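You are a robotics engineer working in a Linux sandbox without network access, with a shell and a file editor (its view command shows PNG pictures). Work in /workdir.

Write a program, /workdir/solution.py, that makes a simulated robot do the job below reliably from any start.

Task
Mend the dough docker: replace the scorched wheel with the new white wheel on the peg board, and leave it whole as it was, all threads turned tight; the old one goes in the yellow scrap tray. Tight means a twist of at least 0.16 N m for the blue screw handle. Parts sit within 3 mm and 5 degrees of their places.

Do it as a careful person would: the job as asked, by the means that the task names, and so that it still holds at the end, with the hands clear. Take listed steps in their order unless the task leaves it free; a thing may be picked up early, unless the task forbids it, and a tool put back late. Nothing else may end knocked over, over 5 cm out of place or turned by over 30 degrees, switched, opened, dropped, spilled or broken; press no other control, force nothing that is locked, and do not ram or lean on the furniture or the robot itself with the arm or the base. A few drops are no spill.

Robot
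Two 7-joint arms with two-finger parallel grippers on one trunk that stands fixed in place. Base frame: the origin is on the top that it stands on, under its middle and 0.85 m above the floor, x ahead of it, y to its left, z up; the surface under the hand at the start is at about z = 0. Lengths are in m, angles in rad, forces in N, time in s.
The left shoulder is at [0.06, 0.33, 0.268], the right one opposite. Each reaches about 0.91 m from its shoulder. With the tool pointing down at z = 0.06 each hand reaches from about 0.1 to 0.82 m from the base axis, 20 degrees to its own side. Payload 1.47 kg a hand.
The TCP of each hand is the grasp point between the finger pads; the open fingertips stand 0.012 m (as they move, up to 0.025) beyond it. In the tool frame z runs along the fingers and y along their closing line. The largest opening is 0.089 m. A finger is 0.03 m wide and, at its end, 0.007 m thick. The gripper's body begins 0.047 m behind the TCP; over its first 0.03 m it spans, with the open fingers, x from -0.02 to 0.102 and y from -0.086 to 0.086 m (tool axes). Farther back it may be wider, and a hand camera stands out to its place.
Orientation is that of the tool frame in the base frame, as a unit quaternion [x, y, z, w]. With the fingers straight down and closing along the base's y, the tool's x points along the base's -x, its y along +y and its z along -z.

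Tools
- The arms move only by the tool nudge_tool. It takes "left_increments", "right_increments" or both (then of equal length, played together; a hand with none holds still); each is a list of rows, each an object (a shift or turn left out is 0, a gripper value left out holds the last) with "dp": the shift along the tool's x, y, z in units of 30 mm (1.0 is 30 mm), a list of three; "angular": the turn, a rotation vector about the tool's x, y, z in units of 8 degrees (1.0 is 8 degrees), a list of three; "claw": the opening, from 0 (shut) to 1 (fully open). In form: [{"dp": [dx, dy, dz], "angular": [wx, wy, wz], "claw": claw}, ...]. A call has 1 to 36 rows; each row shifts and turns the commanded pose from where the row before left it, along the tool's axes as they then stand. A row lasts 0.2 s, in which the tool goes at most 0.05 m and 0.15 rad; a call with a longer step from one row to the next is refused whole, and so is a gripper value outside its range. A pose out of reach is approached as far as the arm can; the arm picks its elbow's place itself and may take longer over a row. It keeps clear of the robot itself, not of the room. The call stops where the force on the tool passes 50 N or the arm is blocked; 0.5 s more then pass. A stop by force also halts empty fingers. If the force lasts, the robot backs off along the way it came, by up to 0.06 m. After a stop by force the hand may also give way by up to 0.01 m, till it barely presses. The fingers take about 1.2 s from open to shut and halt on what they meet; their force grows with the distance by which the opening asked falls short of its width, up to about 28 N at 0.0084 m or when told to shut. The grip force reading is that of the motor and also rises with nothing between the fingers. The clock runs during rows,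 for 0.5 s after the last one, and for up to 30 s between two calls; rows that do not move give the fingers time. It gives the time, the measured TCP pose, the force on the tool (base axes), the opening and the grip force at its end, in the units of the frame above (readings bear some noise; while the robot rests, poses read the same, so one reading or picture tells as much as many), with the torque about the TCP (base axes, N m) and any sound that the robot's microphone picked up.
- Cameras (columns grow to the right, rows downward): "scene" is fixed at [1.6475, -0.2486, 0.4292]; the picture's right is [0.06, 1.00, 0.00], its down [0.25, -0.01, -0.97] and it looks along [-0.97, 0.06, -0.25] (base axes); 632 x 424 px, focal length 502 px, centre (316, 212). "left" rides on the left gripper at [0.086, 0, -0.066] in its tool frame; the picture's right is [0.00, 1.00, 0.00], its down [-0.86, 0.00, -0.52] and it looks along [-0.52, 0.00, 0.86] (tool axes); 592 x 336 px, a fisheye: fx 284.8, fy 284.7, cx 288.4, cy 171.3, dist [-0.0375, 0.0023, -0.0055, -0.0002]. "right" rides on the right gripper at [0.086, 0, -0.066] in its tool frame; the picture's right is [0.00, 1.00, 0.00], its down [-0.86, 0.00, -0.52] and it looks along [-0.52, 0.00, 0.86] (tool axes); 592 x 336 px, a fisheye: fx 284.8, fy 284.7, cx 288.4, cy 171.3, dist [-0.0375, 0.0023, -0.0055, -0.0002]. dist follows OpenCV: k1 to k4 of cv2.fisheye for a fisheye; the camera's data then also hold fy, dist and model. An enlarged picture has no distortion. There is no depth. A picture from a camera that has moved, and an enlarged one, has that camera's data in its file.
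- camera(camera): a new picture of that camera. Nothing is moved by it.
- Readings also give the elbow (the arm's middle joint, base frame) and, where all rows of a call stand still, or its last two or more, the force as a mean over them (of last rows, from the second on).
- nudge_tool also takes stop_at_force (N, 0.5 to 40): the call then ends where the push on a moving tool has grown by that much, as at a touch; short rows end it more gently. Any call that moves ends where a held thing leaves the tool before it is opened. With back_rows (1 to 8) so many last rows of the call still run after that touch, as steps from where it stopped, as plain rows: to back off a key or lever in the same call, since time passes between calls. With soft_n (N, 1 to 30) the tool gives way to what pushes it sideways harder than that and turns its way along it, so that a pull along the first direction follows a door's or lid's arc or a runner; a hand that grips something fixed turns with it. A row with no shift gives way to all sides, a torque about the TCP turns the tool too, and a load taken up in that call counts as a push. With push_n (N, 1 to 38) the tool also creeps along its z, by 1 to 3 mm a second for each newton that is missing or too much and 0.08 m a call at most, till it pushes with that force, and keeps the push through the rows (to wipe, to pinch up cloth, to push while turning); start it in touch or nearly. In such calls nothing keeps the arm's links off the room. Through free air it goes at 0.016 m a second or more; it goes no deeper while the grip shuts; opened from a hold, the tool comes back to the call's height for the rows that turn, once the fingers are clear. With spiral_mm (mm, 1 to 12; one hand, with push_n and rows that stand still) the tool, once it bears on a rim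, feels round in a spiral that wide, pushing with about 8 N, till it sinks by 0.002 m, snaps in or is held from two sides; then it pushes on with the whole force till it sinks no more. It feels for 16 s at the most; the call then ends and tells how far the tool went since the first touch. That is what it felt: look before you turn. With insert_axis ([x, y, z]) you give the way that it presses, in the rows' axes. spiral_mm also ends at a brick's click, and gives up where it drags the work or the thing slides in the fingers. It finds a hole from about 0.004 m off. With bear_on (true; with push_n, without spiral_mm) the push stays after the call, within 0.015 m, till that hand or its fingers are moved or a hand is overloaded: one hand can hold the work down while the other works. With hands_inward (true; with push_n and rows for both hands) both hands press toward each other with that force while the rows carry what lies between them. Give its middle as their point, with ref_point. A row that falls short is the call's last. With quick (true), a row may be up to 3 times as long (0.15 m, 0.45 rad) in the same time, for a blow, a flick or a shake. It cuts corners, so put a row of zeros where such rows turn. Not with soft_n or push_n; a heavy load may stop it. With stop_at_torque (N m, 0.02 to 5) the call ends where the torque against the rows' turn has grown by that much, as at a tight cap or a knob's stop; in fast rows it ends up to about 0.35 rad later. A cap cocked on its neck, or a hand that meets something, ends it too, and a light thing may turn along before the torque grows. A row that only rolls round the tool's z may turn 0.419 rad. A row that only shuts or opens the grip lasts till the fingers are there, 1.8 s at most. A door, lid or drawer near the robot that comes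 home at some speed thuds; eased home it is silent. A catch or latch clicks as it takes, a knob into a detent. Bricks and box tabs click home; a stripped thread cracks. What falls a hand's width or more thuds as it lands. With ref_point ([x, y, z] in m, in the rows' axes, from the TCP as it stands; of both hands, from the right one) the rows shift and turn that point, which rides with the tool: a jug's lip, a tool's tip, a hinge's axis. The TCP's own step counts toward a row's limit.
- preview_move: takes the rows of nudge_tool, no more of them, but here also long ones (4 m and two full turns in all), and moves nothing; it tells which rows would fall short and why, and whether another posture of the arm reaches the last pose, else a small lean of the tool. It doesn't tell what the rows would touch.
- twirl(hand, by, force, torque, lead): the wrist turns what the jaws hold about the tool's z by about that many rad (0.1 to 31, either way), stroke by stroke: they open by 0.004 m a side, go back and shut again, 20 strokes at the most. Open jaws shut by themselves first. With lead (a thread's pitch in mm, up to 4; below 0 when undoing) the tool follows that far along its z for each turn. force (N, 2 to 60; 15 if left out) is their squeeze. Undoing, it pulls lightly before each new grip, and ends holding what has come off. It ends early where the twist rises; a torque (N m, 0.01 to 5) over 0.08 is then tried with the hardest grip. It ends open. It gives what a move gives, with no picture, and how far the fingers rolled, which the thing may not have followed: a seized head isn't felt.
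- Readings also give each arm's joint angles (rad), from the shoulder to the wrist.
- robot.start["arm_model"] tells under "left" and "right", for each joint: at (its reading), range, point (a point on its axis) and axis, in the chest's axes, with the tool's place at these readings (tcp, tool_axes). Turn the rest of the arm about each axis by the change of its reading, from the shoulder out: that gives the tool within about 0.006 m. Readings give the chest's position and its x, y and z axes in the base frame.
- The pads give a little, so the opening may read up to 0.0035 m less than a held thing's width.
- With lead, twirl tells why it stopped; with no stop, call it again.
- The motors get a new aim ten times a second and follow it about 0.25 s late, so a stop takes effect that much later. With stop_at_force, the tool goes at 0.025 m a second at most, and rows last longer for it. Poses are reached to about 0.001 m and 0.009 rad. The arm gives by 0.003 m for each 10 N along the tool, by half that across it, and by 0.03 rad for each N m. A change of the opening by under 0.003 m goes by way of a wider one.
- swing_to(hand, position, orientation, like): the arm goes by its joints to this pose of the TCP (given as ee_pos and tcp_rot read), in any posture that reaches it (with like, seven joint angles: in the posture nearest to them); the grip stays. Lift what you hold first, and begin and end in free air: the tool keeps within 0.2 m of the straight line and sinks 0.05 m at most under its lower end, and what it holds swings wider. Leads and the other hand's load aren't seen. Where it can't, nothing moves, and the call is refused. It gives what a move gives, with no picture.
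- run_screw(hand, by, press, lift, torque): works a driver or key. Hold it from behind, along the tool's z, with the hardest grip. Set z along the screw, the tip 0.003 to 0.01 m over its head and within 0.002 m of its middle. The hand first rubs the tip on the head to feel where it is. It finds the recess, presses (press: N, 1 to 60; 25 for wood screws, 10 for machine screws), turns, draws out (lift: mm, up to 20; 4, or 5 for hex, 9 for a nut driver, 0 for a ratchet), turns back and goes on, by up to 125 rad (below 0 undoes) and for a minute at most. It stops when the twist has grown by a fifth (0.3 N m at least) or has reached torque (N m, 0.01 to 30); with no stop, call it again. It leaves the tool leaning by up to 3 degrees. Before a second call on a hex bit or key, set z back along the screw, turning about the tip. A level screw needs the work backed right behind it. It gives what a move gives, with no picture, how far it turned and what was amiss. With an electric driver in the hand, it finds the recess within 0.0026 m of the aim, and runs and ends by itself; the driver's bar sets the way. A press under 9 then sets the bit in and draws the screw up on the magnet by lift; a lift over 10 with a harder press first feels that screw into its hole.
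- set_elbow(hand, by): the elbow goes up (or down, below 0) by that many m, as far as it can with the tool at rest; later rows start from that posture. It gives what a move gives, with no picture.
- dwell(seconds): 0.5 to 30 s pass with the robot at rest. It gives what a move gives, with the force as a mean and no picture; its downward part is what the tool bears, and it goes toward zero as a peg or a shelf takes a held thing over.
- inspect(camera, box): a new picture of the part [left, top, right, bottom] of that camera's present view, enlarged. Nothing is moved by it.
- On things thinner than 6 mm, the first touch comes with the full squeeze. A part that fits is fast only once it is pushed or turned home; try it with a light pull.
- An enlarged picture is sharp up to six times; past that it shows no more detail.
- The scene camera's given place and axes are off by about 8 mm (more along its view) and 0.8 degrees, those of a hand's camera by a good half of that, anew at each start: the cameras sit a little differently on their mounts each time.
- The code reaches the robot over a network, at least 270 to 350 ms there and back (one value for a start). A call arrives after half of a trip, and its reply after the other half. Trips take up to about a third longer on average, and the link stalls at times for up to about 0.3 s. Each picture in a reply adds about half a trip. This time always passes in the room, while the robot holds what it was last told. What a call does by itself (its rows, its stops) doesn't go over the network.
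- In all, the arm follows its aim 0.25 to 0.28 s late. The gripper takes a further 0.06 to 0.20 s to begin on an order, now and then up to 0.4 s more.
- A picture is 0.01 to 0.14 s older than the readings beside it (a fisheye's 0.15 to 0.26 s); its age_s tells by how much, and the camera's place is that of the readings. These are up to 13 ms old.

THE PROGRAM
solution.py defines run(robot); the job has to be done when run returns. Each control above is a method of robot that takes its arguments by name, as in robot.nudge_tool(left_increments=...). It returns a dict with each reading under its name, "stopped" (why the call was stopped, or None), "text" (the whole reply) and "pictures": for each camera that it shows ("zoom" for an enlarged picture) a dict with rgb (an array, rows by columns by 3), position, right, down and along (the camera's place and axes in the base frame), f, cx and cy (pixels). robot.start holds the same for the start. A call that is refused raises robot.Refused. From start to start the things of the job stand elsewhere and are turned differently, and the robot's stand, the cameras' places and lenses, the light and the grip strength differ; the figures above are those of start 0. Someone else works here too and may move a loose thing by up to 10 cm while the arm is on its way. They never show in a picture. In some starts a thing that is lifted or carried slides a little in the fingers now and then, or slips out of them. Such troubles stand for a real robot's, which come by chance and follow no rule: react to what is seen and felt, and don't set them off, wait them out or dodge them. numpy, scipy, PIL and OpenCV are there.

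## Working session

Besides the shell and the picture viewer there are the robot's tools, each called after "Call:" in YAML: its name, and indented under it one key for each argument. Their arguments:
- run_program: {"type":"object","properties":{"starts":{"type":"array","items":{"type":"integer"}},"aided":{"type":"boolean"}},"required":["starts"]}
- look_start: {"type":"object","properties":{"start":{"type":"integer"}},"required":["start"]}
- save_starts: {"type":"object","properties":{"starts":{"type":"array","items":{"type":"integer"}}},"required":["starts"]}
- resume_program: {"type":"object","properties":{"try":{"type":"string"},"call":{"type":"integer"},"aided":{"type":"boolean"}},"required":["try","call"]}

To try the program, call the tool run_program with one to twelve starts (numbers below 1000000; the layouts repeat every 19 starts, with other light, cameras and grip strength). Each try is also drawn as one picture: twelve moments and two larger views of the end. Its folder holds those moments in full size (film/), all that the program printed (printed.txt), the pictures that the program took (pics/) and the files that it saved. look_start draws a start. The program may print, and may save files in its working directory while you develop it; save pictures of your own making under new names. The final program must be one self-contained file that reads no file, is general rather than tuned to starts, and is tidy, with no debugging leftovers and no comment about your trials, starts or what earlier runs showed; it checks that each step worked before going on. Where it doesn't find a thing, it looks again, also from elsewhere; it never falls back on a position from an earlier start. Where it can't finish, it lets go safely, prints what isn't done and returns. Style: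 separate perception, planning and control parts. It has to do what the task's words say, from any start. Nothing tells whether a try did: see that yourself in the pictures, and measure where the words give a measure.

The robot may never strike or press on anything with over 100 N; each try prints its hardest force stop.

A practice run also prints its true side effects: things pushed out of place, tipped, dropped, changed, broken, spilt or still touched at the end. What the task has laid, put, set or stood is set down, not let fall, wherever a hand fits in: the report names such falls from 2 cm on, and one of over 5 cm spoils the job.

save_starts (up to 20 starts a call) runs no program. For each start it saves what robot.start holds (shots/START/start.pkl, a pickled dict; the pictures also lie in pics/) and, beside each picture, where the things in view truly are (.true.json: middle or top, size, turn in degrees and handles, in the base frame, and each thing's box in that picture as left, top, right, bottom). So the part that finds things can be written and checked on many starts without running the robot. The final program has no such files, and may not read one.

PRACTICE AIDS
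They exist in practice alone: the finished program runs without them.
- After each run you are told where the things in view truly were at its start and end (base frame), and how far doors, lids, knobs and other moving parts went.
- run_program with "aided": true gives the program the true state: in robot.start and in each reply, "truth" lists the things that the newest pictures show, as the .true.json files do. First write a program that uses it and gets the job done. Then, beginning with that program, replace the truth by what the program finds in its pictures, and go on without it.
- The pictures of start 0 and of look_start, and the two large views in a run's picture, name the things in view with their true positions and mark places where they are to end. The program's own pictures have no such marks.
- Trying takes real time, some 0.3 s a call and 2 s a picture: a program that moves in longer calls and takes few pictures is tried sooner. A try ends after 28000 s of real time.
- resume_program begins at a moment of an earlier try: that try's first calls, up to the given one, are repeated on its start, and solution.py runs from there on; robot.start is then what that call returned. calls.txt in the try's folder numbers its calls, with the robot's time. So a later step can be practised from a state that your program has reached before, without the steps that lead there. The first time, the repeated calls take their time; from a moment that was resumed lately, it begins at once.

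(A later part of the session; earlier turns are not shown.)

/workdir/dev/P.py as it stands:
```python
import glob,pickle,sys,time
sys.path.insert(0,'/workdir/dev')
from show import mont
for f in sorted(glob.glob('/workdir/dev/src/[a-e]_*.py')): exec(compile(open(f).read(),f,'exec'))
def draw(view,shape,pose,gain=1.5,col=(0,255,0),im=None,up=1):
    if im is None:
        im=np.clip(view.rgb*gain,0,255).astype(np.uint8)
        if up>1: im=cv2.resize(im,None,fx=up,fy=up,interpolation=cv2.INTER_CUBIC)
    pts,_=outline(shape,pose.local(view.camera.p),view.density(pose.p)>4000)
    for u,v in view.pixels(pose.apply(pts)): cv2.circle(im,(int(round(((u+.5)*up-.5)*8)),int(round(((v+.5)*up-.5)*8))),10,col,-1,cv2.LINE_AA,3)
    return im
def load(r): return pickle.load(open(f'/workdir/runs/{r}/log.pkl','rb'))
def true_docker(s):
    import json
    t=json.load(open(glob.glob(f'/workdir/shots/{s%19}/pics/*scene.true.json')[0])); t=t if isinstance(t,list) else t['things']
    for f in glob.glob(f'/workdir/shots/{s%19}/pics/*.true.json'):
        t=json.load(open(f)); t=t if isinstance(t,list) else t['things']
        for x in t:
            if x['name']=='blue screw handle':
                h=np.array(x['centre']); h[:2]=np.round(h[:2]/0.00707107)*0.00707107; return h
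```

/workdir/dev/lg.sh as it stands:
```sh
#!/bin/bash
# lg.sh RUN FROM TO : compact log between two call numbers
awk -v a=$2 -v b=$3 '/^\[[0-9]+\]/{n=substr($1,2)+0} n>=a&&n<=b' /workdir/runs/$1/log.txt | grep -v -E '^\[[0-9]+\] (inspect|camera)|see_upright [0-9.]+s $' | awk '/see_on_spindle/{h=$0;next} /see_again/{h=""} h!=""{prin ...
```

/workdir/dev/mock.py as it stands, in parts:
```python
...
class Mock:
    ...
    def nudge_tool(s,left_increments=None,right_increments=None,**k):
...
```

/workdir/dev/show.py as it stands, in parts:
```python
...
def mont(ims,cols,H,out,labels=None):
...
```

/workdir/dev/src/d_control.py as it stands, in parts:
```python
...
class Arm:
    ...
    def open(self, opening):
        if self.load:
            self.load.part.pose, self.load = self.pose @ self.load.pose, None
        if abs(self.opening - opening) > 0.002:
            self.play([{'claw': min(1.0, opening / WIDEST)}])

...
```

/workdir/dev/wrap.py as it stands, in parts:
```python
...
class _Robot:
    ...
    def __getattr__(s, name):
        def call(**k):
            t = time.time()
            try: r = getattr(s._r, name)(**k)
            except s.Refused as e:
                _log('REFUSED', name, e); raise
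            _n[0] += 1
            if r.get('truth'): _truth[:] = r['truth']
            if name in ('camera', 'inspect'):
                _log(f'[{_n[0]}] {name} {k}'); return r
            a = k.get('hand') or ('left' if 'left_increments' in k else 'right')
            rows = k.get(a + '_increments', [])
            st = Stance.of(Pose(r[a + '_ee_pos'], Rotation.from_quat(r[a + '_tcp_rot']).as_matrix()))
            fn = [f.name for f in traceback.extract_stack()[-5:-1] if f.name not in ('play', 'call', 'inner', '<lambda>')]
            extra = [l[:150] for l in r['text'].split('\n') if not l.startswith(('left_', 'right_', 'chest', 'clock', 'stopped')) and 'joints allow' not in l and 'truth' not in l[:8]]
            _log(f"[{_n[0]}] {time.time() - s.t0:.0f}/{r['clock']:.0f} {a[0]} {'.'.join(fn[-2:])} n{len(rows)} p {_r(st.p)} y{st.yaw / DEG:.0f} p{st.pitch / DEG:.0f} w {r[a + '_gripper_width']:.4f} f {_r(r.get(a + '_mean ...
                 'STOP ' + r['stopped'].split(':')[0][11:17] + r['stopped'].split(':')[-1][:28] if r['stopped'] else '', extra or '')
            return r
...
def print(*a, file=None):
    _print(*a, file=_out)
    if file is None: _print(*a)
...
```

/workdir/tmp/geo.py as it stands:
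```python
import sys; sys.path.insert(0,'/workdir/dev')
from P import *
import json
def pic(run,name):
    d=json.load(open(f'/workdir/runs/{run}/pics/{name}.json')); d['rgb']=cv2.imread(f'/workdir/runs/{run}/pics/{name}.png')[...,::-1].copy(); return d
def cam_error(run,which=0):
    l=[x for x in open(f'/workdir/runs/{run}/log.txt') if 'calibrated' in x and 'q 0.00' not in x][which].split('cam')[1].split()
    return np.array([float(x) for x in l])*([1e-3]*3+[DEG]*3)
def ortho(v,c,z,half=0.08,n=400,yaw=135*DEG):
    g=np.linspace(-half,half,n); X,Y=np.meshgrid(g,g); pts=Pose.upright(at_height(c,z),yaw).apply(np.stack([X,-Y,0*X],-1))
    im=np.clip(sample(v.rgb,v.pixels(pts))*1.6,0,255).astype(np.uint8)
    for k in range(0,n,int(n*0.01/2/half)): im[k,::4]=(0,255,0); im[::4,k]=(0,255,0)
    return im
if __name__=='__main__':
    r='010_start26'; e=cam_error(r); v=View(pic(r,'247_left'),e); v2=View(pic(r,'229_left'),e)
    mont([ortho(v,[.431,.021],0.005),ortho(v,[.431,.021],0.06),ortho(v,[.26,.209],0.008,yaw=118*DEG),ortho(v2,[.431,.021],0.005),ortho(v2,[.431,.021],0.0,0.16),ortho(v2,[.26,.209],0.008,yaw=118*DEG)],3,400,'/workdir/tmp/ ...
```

```bash
cd /workdir; sed -i "s/('play', 'call', 'inner', '<lambda>')/('play', 'call', 'inner', '<lambda>', '_nudge')/; s/extract_stack()\[-5:-1\]/extract_stack()[-6:-1]/" dev/wrap.py; sed -i 's/ \[(^_nudge)\]//' dev/lg.sh; F='follow._nudge n3|open\._n|regrip|see_upright|see_dropped|shows_hole|is_bare|== (stretch|recover)|grip\._n'; dev/lg.sh 011_start31 55 104 130 | grep -v -E "$F" | sed 's/._nudge//' | cut -c1-115; grep -m2 'white wheel q' <(grep see_on_spindle runs/011_start31/log.txt) | cut -c1-100
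```

```text
55 l feel n8 p .6072 .0577 .3072 y-61 w .0262 f -0.3 0.2 -0.3 tz 0.01  
56 l weight n4 p .6072 .0577 .3072 y-61 w .0262 f 0.1 0.1 -0.6 tz 0.01  
DROP handle at .6071 .0579 .3052 rel -0.001 0.001 0.305
57 l feel n6 p .6085 .0570 .3346 y-61 w .0380 f 0.6 -0.3 -0.3 tz 0.00  
58 l feel n3 p .6085 .0571 .3345 y-61 w .0380 f 0.0 0.0 -0.3 tz 0.03  
Trying again: the handle slipped out of the left hand.
60 l follow n5 p .6076 .0585 .3867 y-61 w .0428 f -0.5 0.3 0.5 tz 0.03  
== search handle
61 l follow n14 p .5887 .0447 .3784 y-150 w .0428 f 0.2 0.1 -0.1 tz -0.01  
 see_on_spindle handle q 0.86 p .6085 .0571 .2731 yaw 4 err 0.5 0.1 -0.9 yaw -0
== take handle
63 l follow n7 p .6093 .0566 .3508 y-116 w .0428 f 0.4 0.2 -0.1 tz 0.02  
 see_again handle q 0.93 p .6083 .0572 .2740 yaw 3 err 0.3 0.2 -0.0 yaw -1
65 l feel n11 p .6077 .0573 .2994 y-116 w .0428 f 0.1 -0.2 0.4 tz 0.00  
== unscrew
69 l stroke n4 p .6087 .0558 .2990 y-48 w .0270 f -0.5 -0.4 0.1 tz -0.50  
74 l stroke n13 p .6083 .0567 .3003 y-57 w .0268 f -0.1 -1.2 0.8 tz -0.01  
78 l stroke n14 p .6080 .0566 .3021 y-58 w .0274 f 0.1 -1.4 0.2 tz -0.05  
83 l stroke n14 p .6085 .0576 .3032 y-57 w .0269 f -1.5 -2.1 -0.2 tz -0.06  
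87 l stroke n14 p .6088 .0576 .3047 y-57 w .0266 f -1.7 0.3 0.1 tz -0.03  
91 l stroke n14 p .6084 .0570 .3061 y-58 w .0273 f -0.3 -1.2 -0.7 tz -0.05  
95 l stroke n14 p .6083 .0573 .3076 y-57 w .0266 f -0.8 -0.9 0.0 tz -0.03  
100 l stroke n14 p .6088 .0553 .3092 y-58 w .0267 f 0.4 0.0 -0.2 tz 0.02  
104 l stroke n14 p .6082 .0562 .3104 y-57 w .0269 f 0.9 -0.6 -0.2 tz 0.03  
    see_on_spindle 0.4s white wheel q 0.70 p 0.6084 0.0572 0.2091 tilt 0.0 yaw 5 err 0.4 1.2 1.1 yaw
    see_on_spindle 0.3s white wheel q 0.67 p 0.6086 0.0572 0.2088 tilt 0.0 yaw 5 err 0.6 1.2 0.8 yaw
```

```bash
cd /workdir; for s in 27 28 29 30 31 32 33 34 35 36 37 38; do echo -n "$s: "; grep -A400 'slipped' runs/011_start$s/log.txt | grep -A12 '== unscrew' | grep stroke | sed -E 's/.* n([0-9]+) p [-0-9.]+ [-0-9.]+ ([0-9.]+) (y-?[0-9]+) .* w ([0-9.]+) f (.*) q .*/n\1 \2 w\4 \5;/' | tr '\n' ' '; echo; done | cut -c1-200; for s in 27 28 29 30 31 32 33 34 35 36 37 38; do echo -n "$s: "; grep -E 'DROP|see_any_way|is_on' runs/011_start$s/log.txt | sed -E 's/DROP ([a-z ]+) at.*rel (.*)/|\1 \2/; s/ +see_any_way [0-9.]+s [a-z ]+ q ([0-9.]+) p [-0-9.]+ [-0-9.]+ ([-0-9.]+) tilt ([0-9]+).* err (.*) yaw.*ttilt (.*)/ > q\1 z\2 t\3\/\5 e \4/' | tr '\n' ' ' | sed 's/0\././g; s/white //g; s/ wheel//g'; echo; done | cut -c1-520
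```

```text
27: 
28: 
29: n6 0.3000 w0.0260 0.4 -0.3 0.9 tz -0.02; n13 0.3012 w0.0285 -0.8 -1.5 0.8 tz -0.20; n14 0.3028 w0.0280 1.5 -2.6 0.6 tz -0.11; 
30: 
31: n4 0.2990 w0.0270 -0.5 -0.4 0.1 tz -0.50; n13 0.3003 w0.0268 -0.1 -1.2 0.8 tz -0.01; n14 0.3021 w0.0274 0.1 -1.4 0.2 tz -0.05; 
32: n3 0.2998 w0.0261 -0.3 -1.0 -1.2 tz 0.02; n13 0.3010 w0.0289 3.2 -1.3 0.4 tz -0.18; n14 0.3017 w0.0289 0.0 1.2 0.6 tz 0.02; 
33: 
34: 
35: 
36: 
37: 
38: 
27: |handle -.177 .113 .058  > q.92 z.0361 t0/0 e -.2 .3 -.9 |scorched .028 -.113 .326  > q.54 z.0125 t2/180 e .5 -3.3 5.5  > q.48 z.0315 t77/180 e -211.3 42.0 24.5  > q.87 z.0074 t0/180 e .3 .3 .4 
28: |handle -.074 -.052 .319  > q.91 z.0128 t90/90 e -.5 -1.0 -.2 |spacer -.216 .084 .027  > q.79 z.0059 t0/0 e .4 -1.0 -.1 |spacer -.215 .084 .065  > q.77 z.0058 t0/180 e -.2 -.6 -.2 
29: |handle .000 -.000 .314 |wheel -.056 .014 .271  > q.72 z.0081 t0/180 e .6 .8 1.1 |wheel -.100 .029 .057  > q.89 z.0083 t0/180 e .8 .9 1.3  > q.78 z.0076 t0/0 e -397.2 -3.2 -174.4 |scorched .100 -.161 .105  > q.98 z.0061 t0/0 e 134.6 -25.0 -175.9 
30: |handle -.118 -.079 .201  > q.83 z.0129 t90/90 e .0 -.4 -.1 |handle -.029 -.127 .145  > q.89 z.0125 t90/90 e -.8 -.1 -.5 |spacer -.233 .056 .108  > q.87 z.0067 t0/0 e -.8 -.5 .7 |wheel -.137 .055 .070  > q.89 z.0277 t0/0 e -.2 -.9 .7 |wheel -.135 .053 .087  > q.90 z.0277 t0/0 e -.4 -.2 .7 
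31: |handle -.001 .001 .305 |wheel .001 -.000 .267 |scorched .124 -.149 .127 
32: |handle .001 -.000 .315 |spacer -.087 .114 .036  > q.89 z.0062 t0/0 e 1.1 -1.0 .2 |collar -.000 .000 .254 
33: |collar -.119 .085 .047  > q.86 z.0061 t0/0 e .4 -.9 .1 |wheel -.207 .019 .088  > q.79 z.0075 t0/180 e .2 -.8 .5 |handle -.056 -.042 .319  > q.89 z.0127 t90/90 e .3 -.5 -.3 |handle -.158 -.116 .112  > q.90 z.0192 t80/100 e .2 -.6 -.8 |handle -.157 -.116 .080  > q.86 z.0133 t90/90 e .0 -1.6 .3 
34: |spacer -.072 .083 .243  > q.90 z.0056 t0/180 e .3 -1.0 -.4 
35: |handle -.127 -.063 .201  > q.94 z.0126 t90/90 e -.9 -.7 -.4 |handle -.161 -.080 .112  > q.92 z.0130 t90/90 e -.4 -.2 .0 |handle -.214 -.068 .088  > q.89 z.0123 t90/90 e -.4 -.7 -.7 |handle -.185 -.091 .374 
36: |collar .000 -.000 .254  > q.83 z.0070 t0/0 e -.1 -1.4 .0 |collar -.178 -.127 .053  > q.85 z.0061 t0/0 e -.4 -1.1 .1 |handle -.149 .104 .166  > q.90 z.0125 t90/90 e -.0 -.5 -.5 |handle -.044 .030 .320  > q.92 z.0128 t90/90 e .5 -.7 -.2 |handle -.258 .295 .073  > q.90 z.0129 t90/90 e .2 -.1 -.1  > q.82 z.0368 t0/0 e .1 -.8 -.2 
37: |collar .000 .000 .256 |handle -.168 -.035 .127  > q.92 z.0125 t90/90 e -.8 -.9 -.5 |handle -.177 -.036 .063  > q.90 z.0125 t90/90 e .3 -.9 -.5 |handle -.177 -.035 .090  > q.90 z.0124 t90/90 e -.0 -.7 -.6 |handle -.261 -.102 .075  > q.92 z.0125 t90/90 e .3 -1.1 -.5 
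38: |handle -.167 -.076 .095  > q.84 z.0366 t0/0 e -.9 -1.2 -.4 |handle -.180 -.073 .080  > q.85 z.0367 t0/0 e -1.0 -.9 -.3 |handle -.181 -.069 .102  > q.83 z.0367 t0/0 e -.9 -1.1 -.3 
```

```bash
cd /workdir; for s in 28 30 33 35 36 37; do echo -n "$s: "; grep -B3 shows_hole runs/011_start$s/log.txt | grep -A2 'see_again.*handle' | grep -E 'inspect|shows_hole' | sed -E 's/\] inspect.*//; s/ +shows_hole [0-9.]+s//' | tr '\n' ' '; echo -n " | "; grep -E 'see_again.*handle' runs/011_start$s/log.txt | sed -E 's/.*ttilt //' | uniq | tr '\n' ' '; echo; done; head -c 600 runs/011_start33/calls.txt; grep -c . runs/011_start33/calls.txt; ls runs/011_start33/pics | grep -c png
```

```text
28: [67  False [70  False  | 0 90 0 
30: [73  True [92  False [95  False  | 0 90 0 
33: [301  False [377  True [399  False [416  False  | 0 90 180 100 90 180 
35: [86  False [89  False [103  True [106  False [122  False  | 0 90 
36: [315  False [318  False [340  False [383  False [400  False  | 0 90 0 90 0 
37: [266  True [282  True [299  True [316  True [333  False [348  False  | 0 90 
1 10.0 s swing_to
2 12.2 s swing_to
3 19.9 s nudge_tool
4 20.2 s inspect
5 22.4 s nudge_tool
6 22.8 s inspect
7 25.0 s nudge_tool
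8 25.3 s inspect
9 27.5 s nudge_tool
10 27.9 s inspect
11 41.5 s nudge_tool
12 41.8 s camera
13 46.1 s nudge_tool
14 46.4 s camera
15 55.9 s nudge_tool
16 59.0 s nudge_tool
17 59.3 s inspect
18 61.1 s nudge_tool
19 64.2 s nudge_tool
20 65.7 s nudge_tool
21 67.1 s nudge_tool
22 68.9 s nudge_tool
23 71.4 s nudge_tool
24 72.9 s nudge_tool
25 76.5 s nudge_tool
26 78.0 s nudge_tool
27 79.4 s nudge_tool
28 81.1 s nudge_tool
29 84.5 s nudge_tool
30 86.0 s nudge_tool
31 89.577
130
```

```bash
cd /workdir; cat >> tmp/geo.py <<'E'
def name_of(run,n):
    """picture file of log call n"""
    import os,re
    k=sum(1 for l in open(f'/workdir/runs/{run}/log.txt') if re.match(r'\[\d+\] (inspect|camera)',l) and int(l[1:l.index(']')])<=n)
    return sorted(f[:-4] for f in os.listdir(f'/workdir/runs/{run}/pics') if f.endswith('png') and not f.startswith('000'))[k-1]
def sheet(items,cols,H,g=1.5):
    mont([np.clip(pic(r,name_of(r,n))['rgb']*g,0,255).astype(np.uint8) for r,n in items],cols,H,'/workdir/tmp/a.png',[f'{r[-2:]}:{n}' for r,n in items])
E
sed -i "s/^if __name__=='__main__':/if 0:/" tmp/geo.py; cd tmp; python3 -c "
from geo import *
sheet([(f'011_start{s}',n) for s,n in [(33,301),(33,377),(33,399),(33,416),(28,67),(30,73),(30,92),(35,86),(35,103),(36,315),(37,266),(37,333)]],6,190)"
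```

```text
(no output)
```

View /workdir/tmp/a.png

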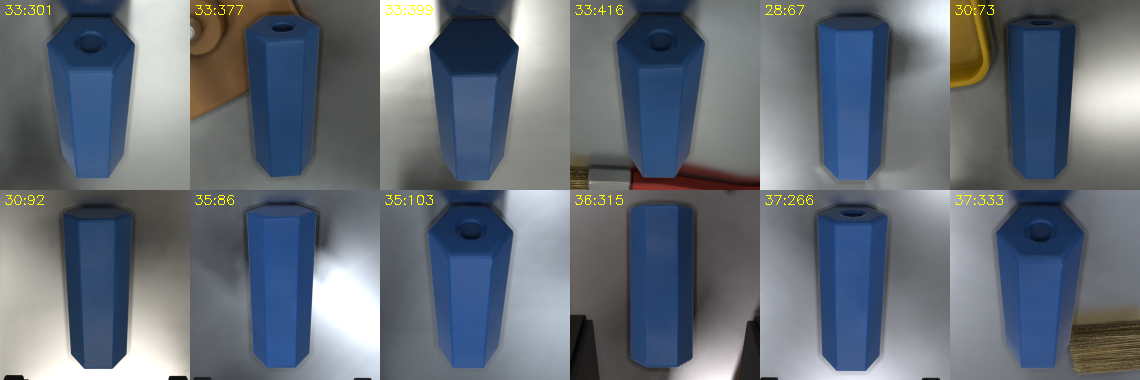

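```bash
cd /workdir; g() { grep -v -E 'n3 p|open|see_upright|see_dropped|shows_hole|is_bare|== (stretch|recover)|see_on_sp|^\[[0-9]+\] (inspect|camera)' | sed -E 's/\._nudge//; s/^\[([0-9]+)\] [0-9]+\/[0-9]+/\1/; s/ f [-0-9. ]+ tz [-0-9.]+//; s/0\.([0-9]{3})[0-9]/.\1/g; s/ [0-9.]+s / /; s/out of reach, approached as far as the arm can/OOR/' | cut -c1-$1; }; for s in 29 31; do echo "-- $s"; tac runs/011_start$s/log.txt | sed '/slipped/q' | tac | g 190 | head -15; done; echo '-- 35'; grep -B7 -m1 'cannot rise' runs/011_start35/log.txt | g 330; echo '-- 37'; grep -B12 -m1 'does not come to' runs/011_start37/log.txt | sed 's/ n3 / n 3 /' | g 300
```

```text
-- 29
Trying again: the scorched wheel slipped out of the right hand.
262 r follow n6 p .725 -.081 .180 y-44 p8 w .069 q 0.4 1.0 -0.0 0.7 -0.1 1.4 -2.0  
== search scorched wheel
263 r follow n11 p .556 -.145 .429 y-44 p-0 w .068 q 0.3 0.3 0.0 1.1 -0.0 1.8 -2.0  
264 r stretch.swing n0 p .259 -.360 .429 y-63 p-0 w .069 q -0.1 -0.8 -0.0 2.1 -0.0 1.9 -2.2  
265 l stretch.swing n0 p .484 .011 .430 y53 p0 w .068 q 0.6 0.3 0.0 1.1 -0.0 1.8 -1.6  
266 l follow n10 p .511 -.081 .349 y-0 p20 w .068 q 0.7 0.3 0.2 1.5 -0.3 1.2 -2.2  
268 l follow n10 p .623 -.194 .157 y-0 p35 w .068 q 0.8 0.9 0.0 1.1 -0.6 0.8 -1.9  
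    see_any_way scorched wheel q 0.98 p .742 -.194 .006 tilt 0.0 yaw 3 err 134.6 -250.0 -175.9 yaw -1 ttilt 0
    spikes_present [63, 93, 153, 183, 213, 273]
270 l follow n13 p .445 -.031 .429 y-0 p0 w .068 q 0.6 0.3 0.2 1.1 -0.1 1.8 -2.3  
271 l stretch.swing n0 p .260 .359 .429 y63 p0 w .068 q -0.1 -0.8 -0.0 2.1 -0.0 1.9 -2.2  
272 r stretch.swing n0 p .484 -.012 .430 y-53 p-0 w .069 q 0.6 0.3 0.0 1.1 -0.0 1.8 -1.6  
== take scorched wheel
273 r follow n16 p .741 -.192 .097 y-42 p0 w .069 q 0.2 1.0 -0.0 1.0 0.0 1.2 -2.2  
-- 31
Trying again: the scorched wheel slipped out of the right hand.
225 r follow n5 p .729 -.090 .219 y-44 p11 w .069 q 0.4 1.0 -0.1 0.6 -0.1 1.5 -2.0  
== search scorched wheel
226 r follow n10 p .558 -.152 .428 y-44 p0 w .069 q 0.3 0.3 0.0 1.1 -0.0 1.8 -2.0  
227 r stretch.swing n0 p .260 -.360 .430 y-64 p0 w .069 q -0.1 -0.8 -0.0 2.1 -0.0 1.9 -2.2  
228 l stretch.swing n0 p .484 .011 .429 y53 p0 w .068 q 0.6 0.3 0.0 1.1 -0.0 1.8 -1.6  
229 l follow n10 p .515 -.091 .348 y0 p20 w .068 q 0.7 0.3 0.2 1.4 -0.3 1.2 -2.2  
231 l follow n36 p .574 -.010 .328 y73 p24 w .068 q 0.8 0.9 -0.1 0.4 -0.3 2.0 -1.3  ['left hand OOR: row 11 (row 11: the arm is stretched; short by 0.01 m and 0.122 rad)']
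232 l follow n6 p .498 .037 .430 y73 p0 w .068 q 0.6 0.3 0.0 1.1 -0.0 1.8 -1.3  
233 l stretch.swing n0 p .581 .233 .429 y79 p0 w .068 q 0.2 0.3 0.0 1.1 -0.0 1.8 -1.6  
234 l follow n29 p .622 .225 .387 y132 p10 w .068 q 0.3 0.8 -0.1 0.4 -0.0 2.1 -0.7  ['left hand OOR: row 8 (row 8: the arm is stretched; short by 0.004 m and 0.07 rad)']
235 l follow n4 p .581 .236 .430 y132 p0 w .068 q 0.3 0.3 -0.1 1.1 0.0 1.8 -0.7  
236 l stretch.swing n0 p .581 .234 .430 y79 p0 w .068 q 0.2 0.3 -0.0 1.1 -0.0 1.8 -1.6  
237 l follow n29 p .622 .227 .388 y132 p10 w .068 q 0.3 0.8 -0.1 0.4 -0.0 2.1 -0.7  ['left hand OOR: row 8 (row 8: the arm is stretched; short by 0.005 m and 0.07 rad)']
Trying again: the left hand does not get to its place.
-- 35
128 l follow n17 p .324 -.130 .142 y-180 p-56 w .030 q 1.1 0.3 0.2 2.1 -1.3 1.1 2.3  
    see_in_hand handle q 0.72 p -.015 -.000 .031 tilt 3.7 yaw 90 err 0.7 -0.8 -3.4 yaw 0 ttilt 176 slid -0.2 -0.5 2.7
130 l follow n19 p .330 -.143 .299 y-129 p-55 w .030 q 1.9 0.9 -1.0 1.1 -0.2 1.8 1.9  ['left hand OOR: row 10 (row 10: the arm would meet the other arm; short by 0.001 m and 0.052 rad)']
131 l follow n10 p .330 -.143 .305 y-129 p-53 w .030 q 1.9 0.9 -0.9 1.1 -0.2 1.8 1.9  ['left hand OOR: row 1 (row 1: the arm would meet the other arm; short by 0.01 m and 0.07 rad)']
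132 l follow n7 p .330 -.143 .306 y-129 p-53 w .030 q 1.9 0.9 -0.9 1.1 -0.2 1.8 1.9  ['left hand OOR: row 1 (row 1: the arm would meet the other arm; short by 0.023 m and 0.0 rad)']
Trying again: the left hand cannot rise.
-- 37
355 l grip n1 p .286 -.107 .031 y-163 p30 w .030 q 0.6 0.5 0.3 2.0 0.4 0.9 0.9  
356 l feel n15 p .285 -.105 .105 y-163 p30 w .030 q 0.6 0.4 0.3 2.0 0.4 1.0 0.9  
== park left left
357 l follow n14 p .276 -.060 .141 y-151 p-53 w .030 q 1.2 0.3 0.2 2.1 -0.9 1.4 2.5  
    see_in_hand handle q 0.76 p -.015 -.000 .031 tilt 6.0 yaw 119 err 1.0 0.3 -2.7 yaw -0 ttilt 173 slid -0.6 -0.9 2.5
360 l follow n5 p .276 -.060 .141 y-151 p-53 w .030 q 1.2 0.3 0.2 2.1 -0.9 1.4 2.5  ['left hand OOR: row 1 (row 1: the arm would meet the other arm; short by 0.016 m and 0.017 rad)']
361 l follow n4 p .276 -.060 .141 y-151 p-53 w .030 q 1.2 0.3 0.2 2.1 -0.9 1.4 2.5  ['left hand OOR: row 1 (row 1: the arm would meet the other arm; short by 0.019 m and 0.017 rad)']
362 l follow n4 p .276 -.060 .141 y-151 p-53 w .030 q 1.2 0.3 0.2 2.1 -0.9 1.4 2.5  ['left hand OOR: row 1 (row 1: the arm would meet the other arm; short by 0.02 m and 0.017 rad)']
363 l follow n4 p .276 -.060 .141 y-151 p-53 w .030 q 1.2 0.3 0.2 2.1 -0.9 1.4 2.5  ['left hand OOR: row 1 (row 1: the arm would meet the other arm; short by 0.019 m and 0.017 rad)']
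Trying again: the left hand does not come to its place.
```

```bash
cd /workdir; cat > solution.py <<'E'
import numpy as np
def run(robot):
    def go(tag, rows, **k):
        r = robot.nudge_tool(left_increments=rows, **k)
        f = r.get('left_mean force', r['left_contact_force'])
        print(tag, 'z %.4f q7 %.0f w %.4f fz %.1f tz %.2f' % (r['left_ee_pos'][2], np.degrees(r['left_joint angles'][6]), r['left_gripper_width'], f[2], r['left_torque'][2]), (r['stopped'] or '')[:30])
        return r
    up = lambda mm: {'dp': [0, 0, -mm / 30]}
    z0 = go('rest', [{}] * 3)['left_ee_pos'][2]
    r = go('pull', [up(1)] * 7, stop_at_force=3); r = go('hold', [{}] * 4)
    if r['left_ee_pos'][2] > z0 + 0.005 and r['left_mean force'][2] > -2:
        go('free', [up(4)] * 4, stop_at_force=6); go('down', [up(-4)] * 4); r = go('touch', [up(-1.2)] * 10, stop_at_force=3)
        go('pull2', [up(1)] * 7, stop_at_force=3); go('hold', [{}] * 4); return
    go('back', [up((z0 - r['left_ee_pos'][2]) * 1e3)] + [{}] * 2)
    for k in range(8):
        r = go('turn', [{'angular': [0, 0, -5 / 8]}] * 2, stop_at_torque=0.12); r2 = go(' hold', [{}] * 2)
        if r['stopped']: break
    r = go('pull', [up(1)] * 7, stop_at_force=3); r = go('hold', [{}] * 4)
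E
grep -E '^(67|68|69) ' runs/011_start31/calls.txt; grep -E '^\[(67|68)\]' runs/011_start31/log.txt | cut -c1-90
```

```text
67 180.4 s nudge_tool
68 182.1 s nudge_tool
69 183.7 s nudge_tool
[67] 949/180 l follow._nudge n3 p 0.6087 0.0575 0.2988 y-117 p0 w 0.0428 f 0.0 0.4 0.2 tz 
[68] 958/182 l grip._nudge n1 p 0.6086 0.0572 0.2988 y-117 p-0 w 0.0262 f -0.2 -0.1 0.2 tz
```

Call:
resume_program:
  try: "011_start31"
  call: 68

```text
start 31: the program ran to its end; ended at 194 s after 8 calls; force stops 0; side effects: docker handle is still touched; picture: runs/012_start31/film.png
truly, at the start (base frame, m): white wheel middle [0.608, 0.057, 0.105], turned 135.0 degrees; red spacer middle [0.608, 0.057, 0.118], turned 135.0 degrees; white wheel middle [0.608, 0.057, 0.131], turned 135.0 degrees; red spacer middle [0.608, 0.057, 0.144], turned 135.0 degrees; white wheel middle [0.608, 0.057, 0.157], turned 135.0 degrees; red spacer middle [0.608, 0.057, 0.169], turned 135.0 degrees; white wheel middle [0.437, 0.087, 0.027], turned 138.0 degrees; red spacer middle [0.608, 0.057, 0.195], turned 135.0 degrees; white wheel middle [0.608, 0.057, 0.208], turned 135.0 degrees; steel collar middle [0.608, 0.057, 0.221], turned 135.0 degrees; blue screw handle middle [0.608, 0.057, 0.267], turned 135.0 degrees; scorched wheel middle [0.608, 0.057, 0.182], turned 135.0 degrees; docker scrap top [0.742, -0.092, 0.004], turned 135.0 degrees
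truly, at the end (base frame, m): white wheel middle [0.608, 0.056, 0.105], turned 137.0 degrees; red spacer middle [0.608, 0.056, 0.118], turned 137.0 degrees; white wheel middle [0.608, 0.056, 0.131], turned 137.0 degrees; red spacer middle [0.608, 0.056, 0.144], turned 137.0 degrees; white wheel middle [0.608, 0.056, 0.157], turned 137.0 degrees; red spacer middle [0.608, 0.056, 0.169], turned 137.0 degrees; white wheel middle [0.437, 0.087, 0.027], turned 138.0 degrees; red spacer middle [0.608, 0.056, 0.195], turned 137.0 degrees; white wheel middle [0.608, 0.056, 0.208], turned 137.0 degrees; steel collar middle [0.608, 0.056, 0.221], turned 137.0 degrees; blue screw handle middle [0.608, 0.056, 0.274], turned -114.0 degrees; scorched wheel middle [0.608, 0.056, 0.182], turned 137.0 degrees; docker scrap top [0.742, -0.092, 0.004], turned 135.0 degrees; docker spindle middle [0.608, 0.056, 0.128], turned 137.0 degrees; peg board middle [0.437, 0.087, 0.015], turned 138.0 degrees; yellow scrap tray middle [0.742, -0.092, 0.013], turned 135.0 degrees
rest z 0.2983 q7 91 w 0.0263 fz 0.1 tz -0.04 
pull z 0.2983 q7 91 w 0.0263 fz -0.6 tz -0.02 stopped in row 4 (left hand): 
hold z 0.2983 q7 91 w 0.0263 fz -0.1 tz -0.02 
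back z 0.2983 q7 91 w 0.0263 fz -0.1 tz 0.03 
turn z 0.2983 q7 94 w 0.0263 fz -1.2 tz 0.01 stopped in row 2 (left hand): 
 hold z 0.2983 q7 94 w 0.0263 fz 0.2 tz 0.01 
pull z 0.2983 q7 94 w 0.0263 fz -0.5 tz 0.02 stopped in row 4 (left hand): 
hold z 0.2983 q7 94 w 0.0263 fz -0.1 tz 0.01
```

```bash
cd /workdir; ls; ls dev dev/src tmp runs | head -150; wc -l dev/src/*.py; cat dev/build.sh
```

```text
dev
pics
runs
shots
solution.py
start0
tmp
dev:
P.py
base.py
build.sh
ctl0.py
e1.py
e2.py
e3.py
e4.py
e5.py
inject.py
lg.sh
mock.py
mont.py
show.py
src
t1.py
t10.py
t11.py
t12.py
t2.py
t3.py
t4.py
t5.py
t6.py
t7.py
t8.py
t9.py
wrap.py

dev/src:
a_model.py
b_perception.py
c_planning.py
d_control.py
e_job.py

runs:
002_start0
003_start13
004_start13
005_start13
006_start10
006_start15
006_start16
006_start2
006_start6
006_start7
007_start10
007_start13
007_start15
007_start16
007_start6
007_start7
008_start0
008_start1
008_start11
008_start3
008_start4
008_start5
008_start8
008_start9
009_start3
010_start19
010_start20
010_start21
010_start22
010_start23
010_start24
010_start25
010_start26
011_start27
011_start28
011_start29
011_start30
011_start31
011_start32
011_start33
011_start34
011_start35
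011_start36
011_start37
011_start38
012_start31

tmp:
a.png
a.txt
b.png
b.txt
dbg.py
ed.py
err.pkl
geo.py
m.png
m.py
m0.png
m1.png
m1.txt
m2.png
m2.txt
src_010
t13.py
t13.txt
  258 dev/src/a_model.py
  466 dev/src/b_perception.py
  361 dev/src/c_planning.py
  324 dev/src/d_control.py
  333 dev/src/e_job.py
 1742 total
#!/bin/bash
# build.sh [extra files...]: no argument gives the final file
cd /workdir; cat dev/src/[a-e]_*.py "$@" > solution.py; python3 -m py_compile solution.py && rm -rf __pycache__; wc -l solution.py
awk 'length>120{print FILENAME": "FNR": "length}' dev/src/*.py
```

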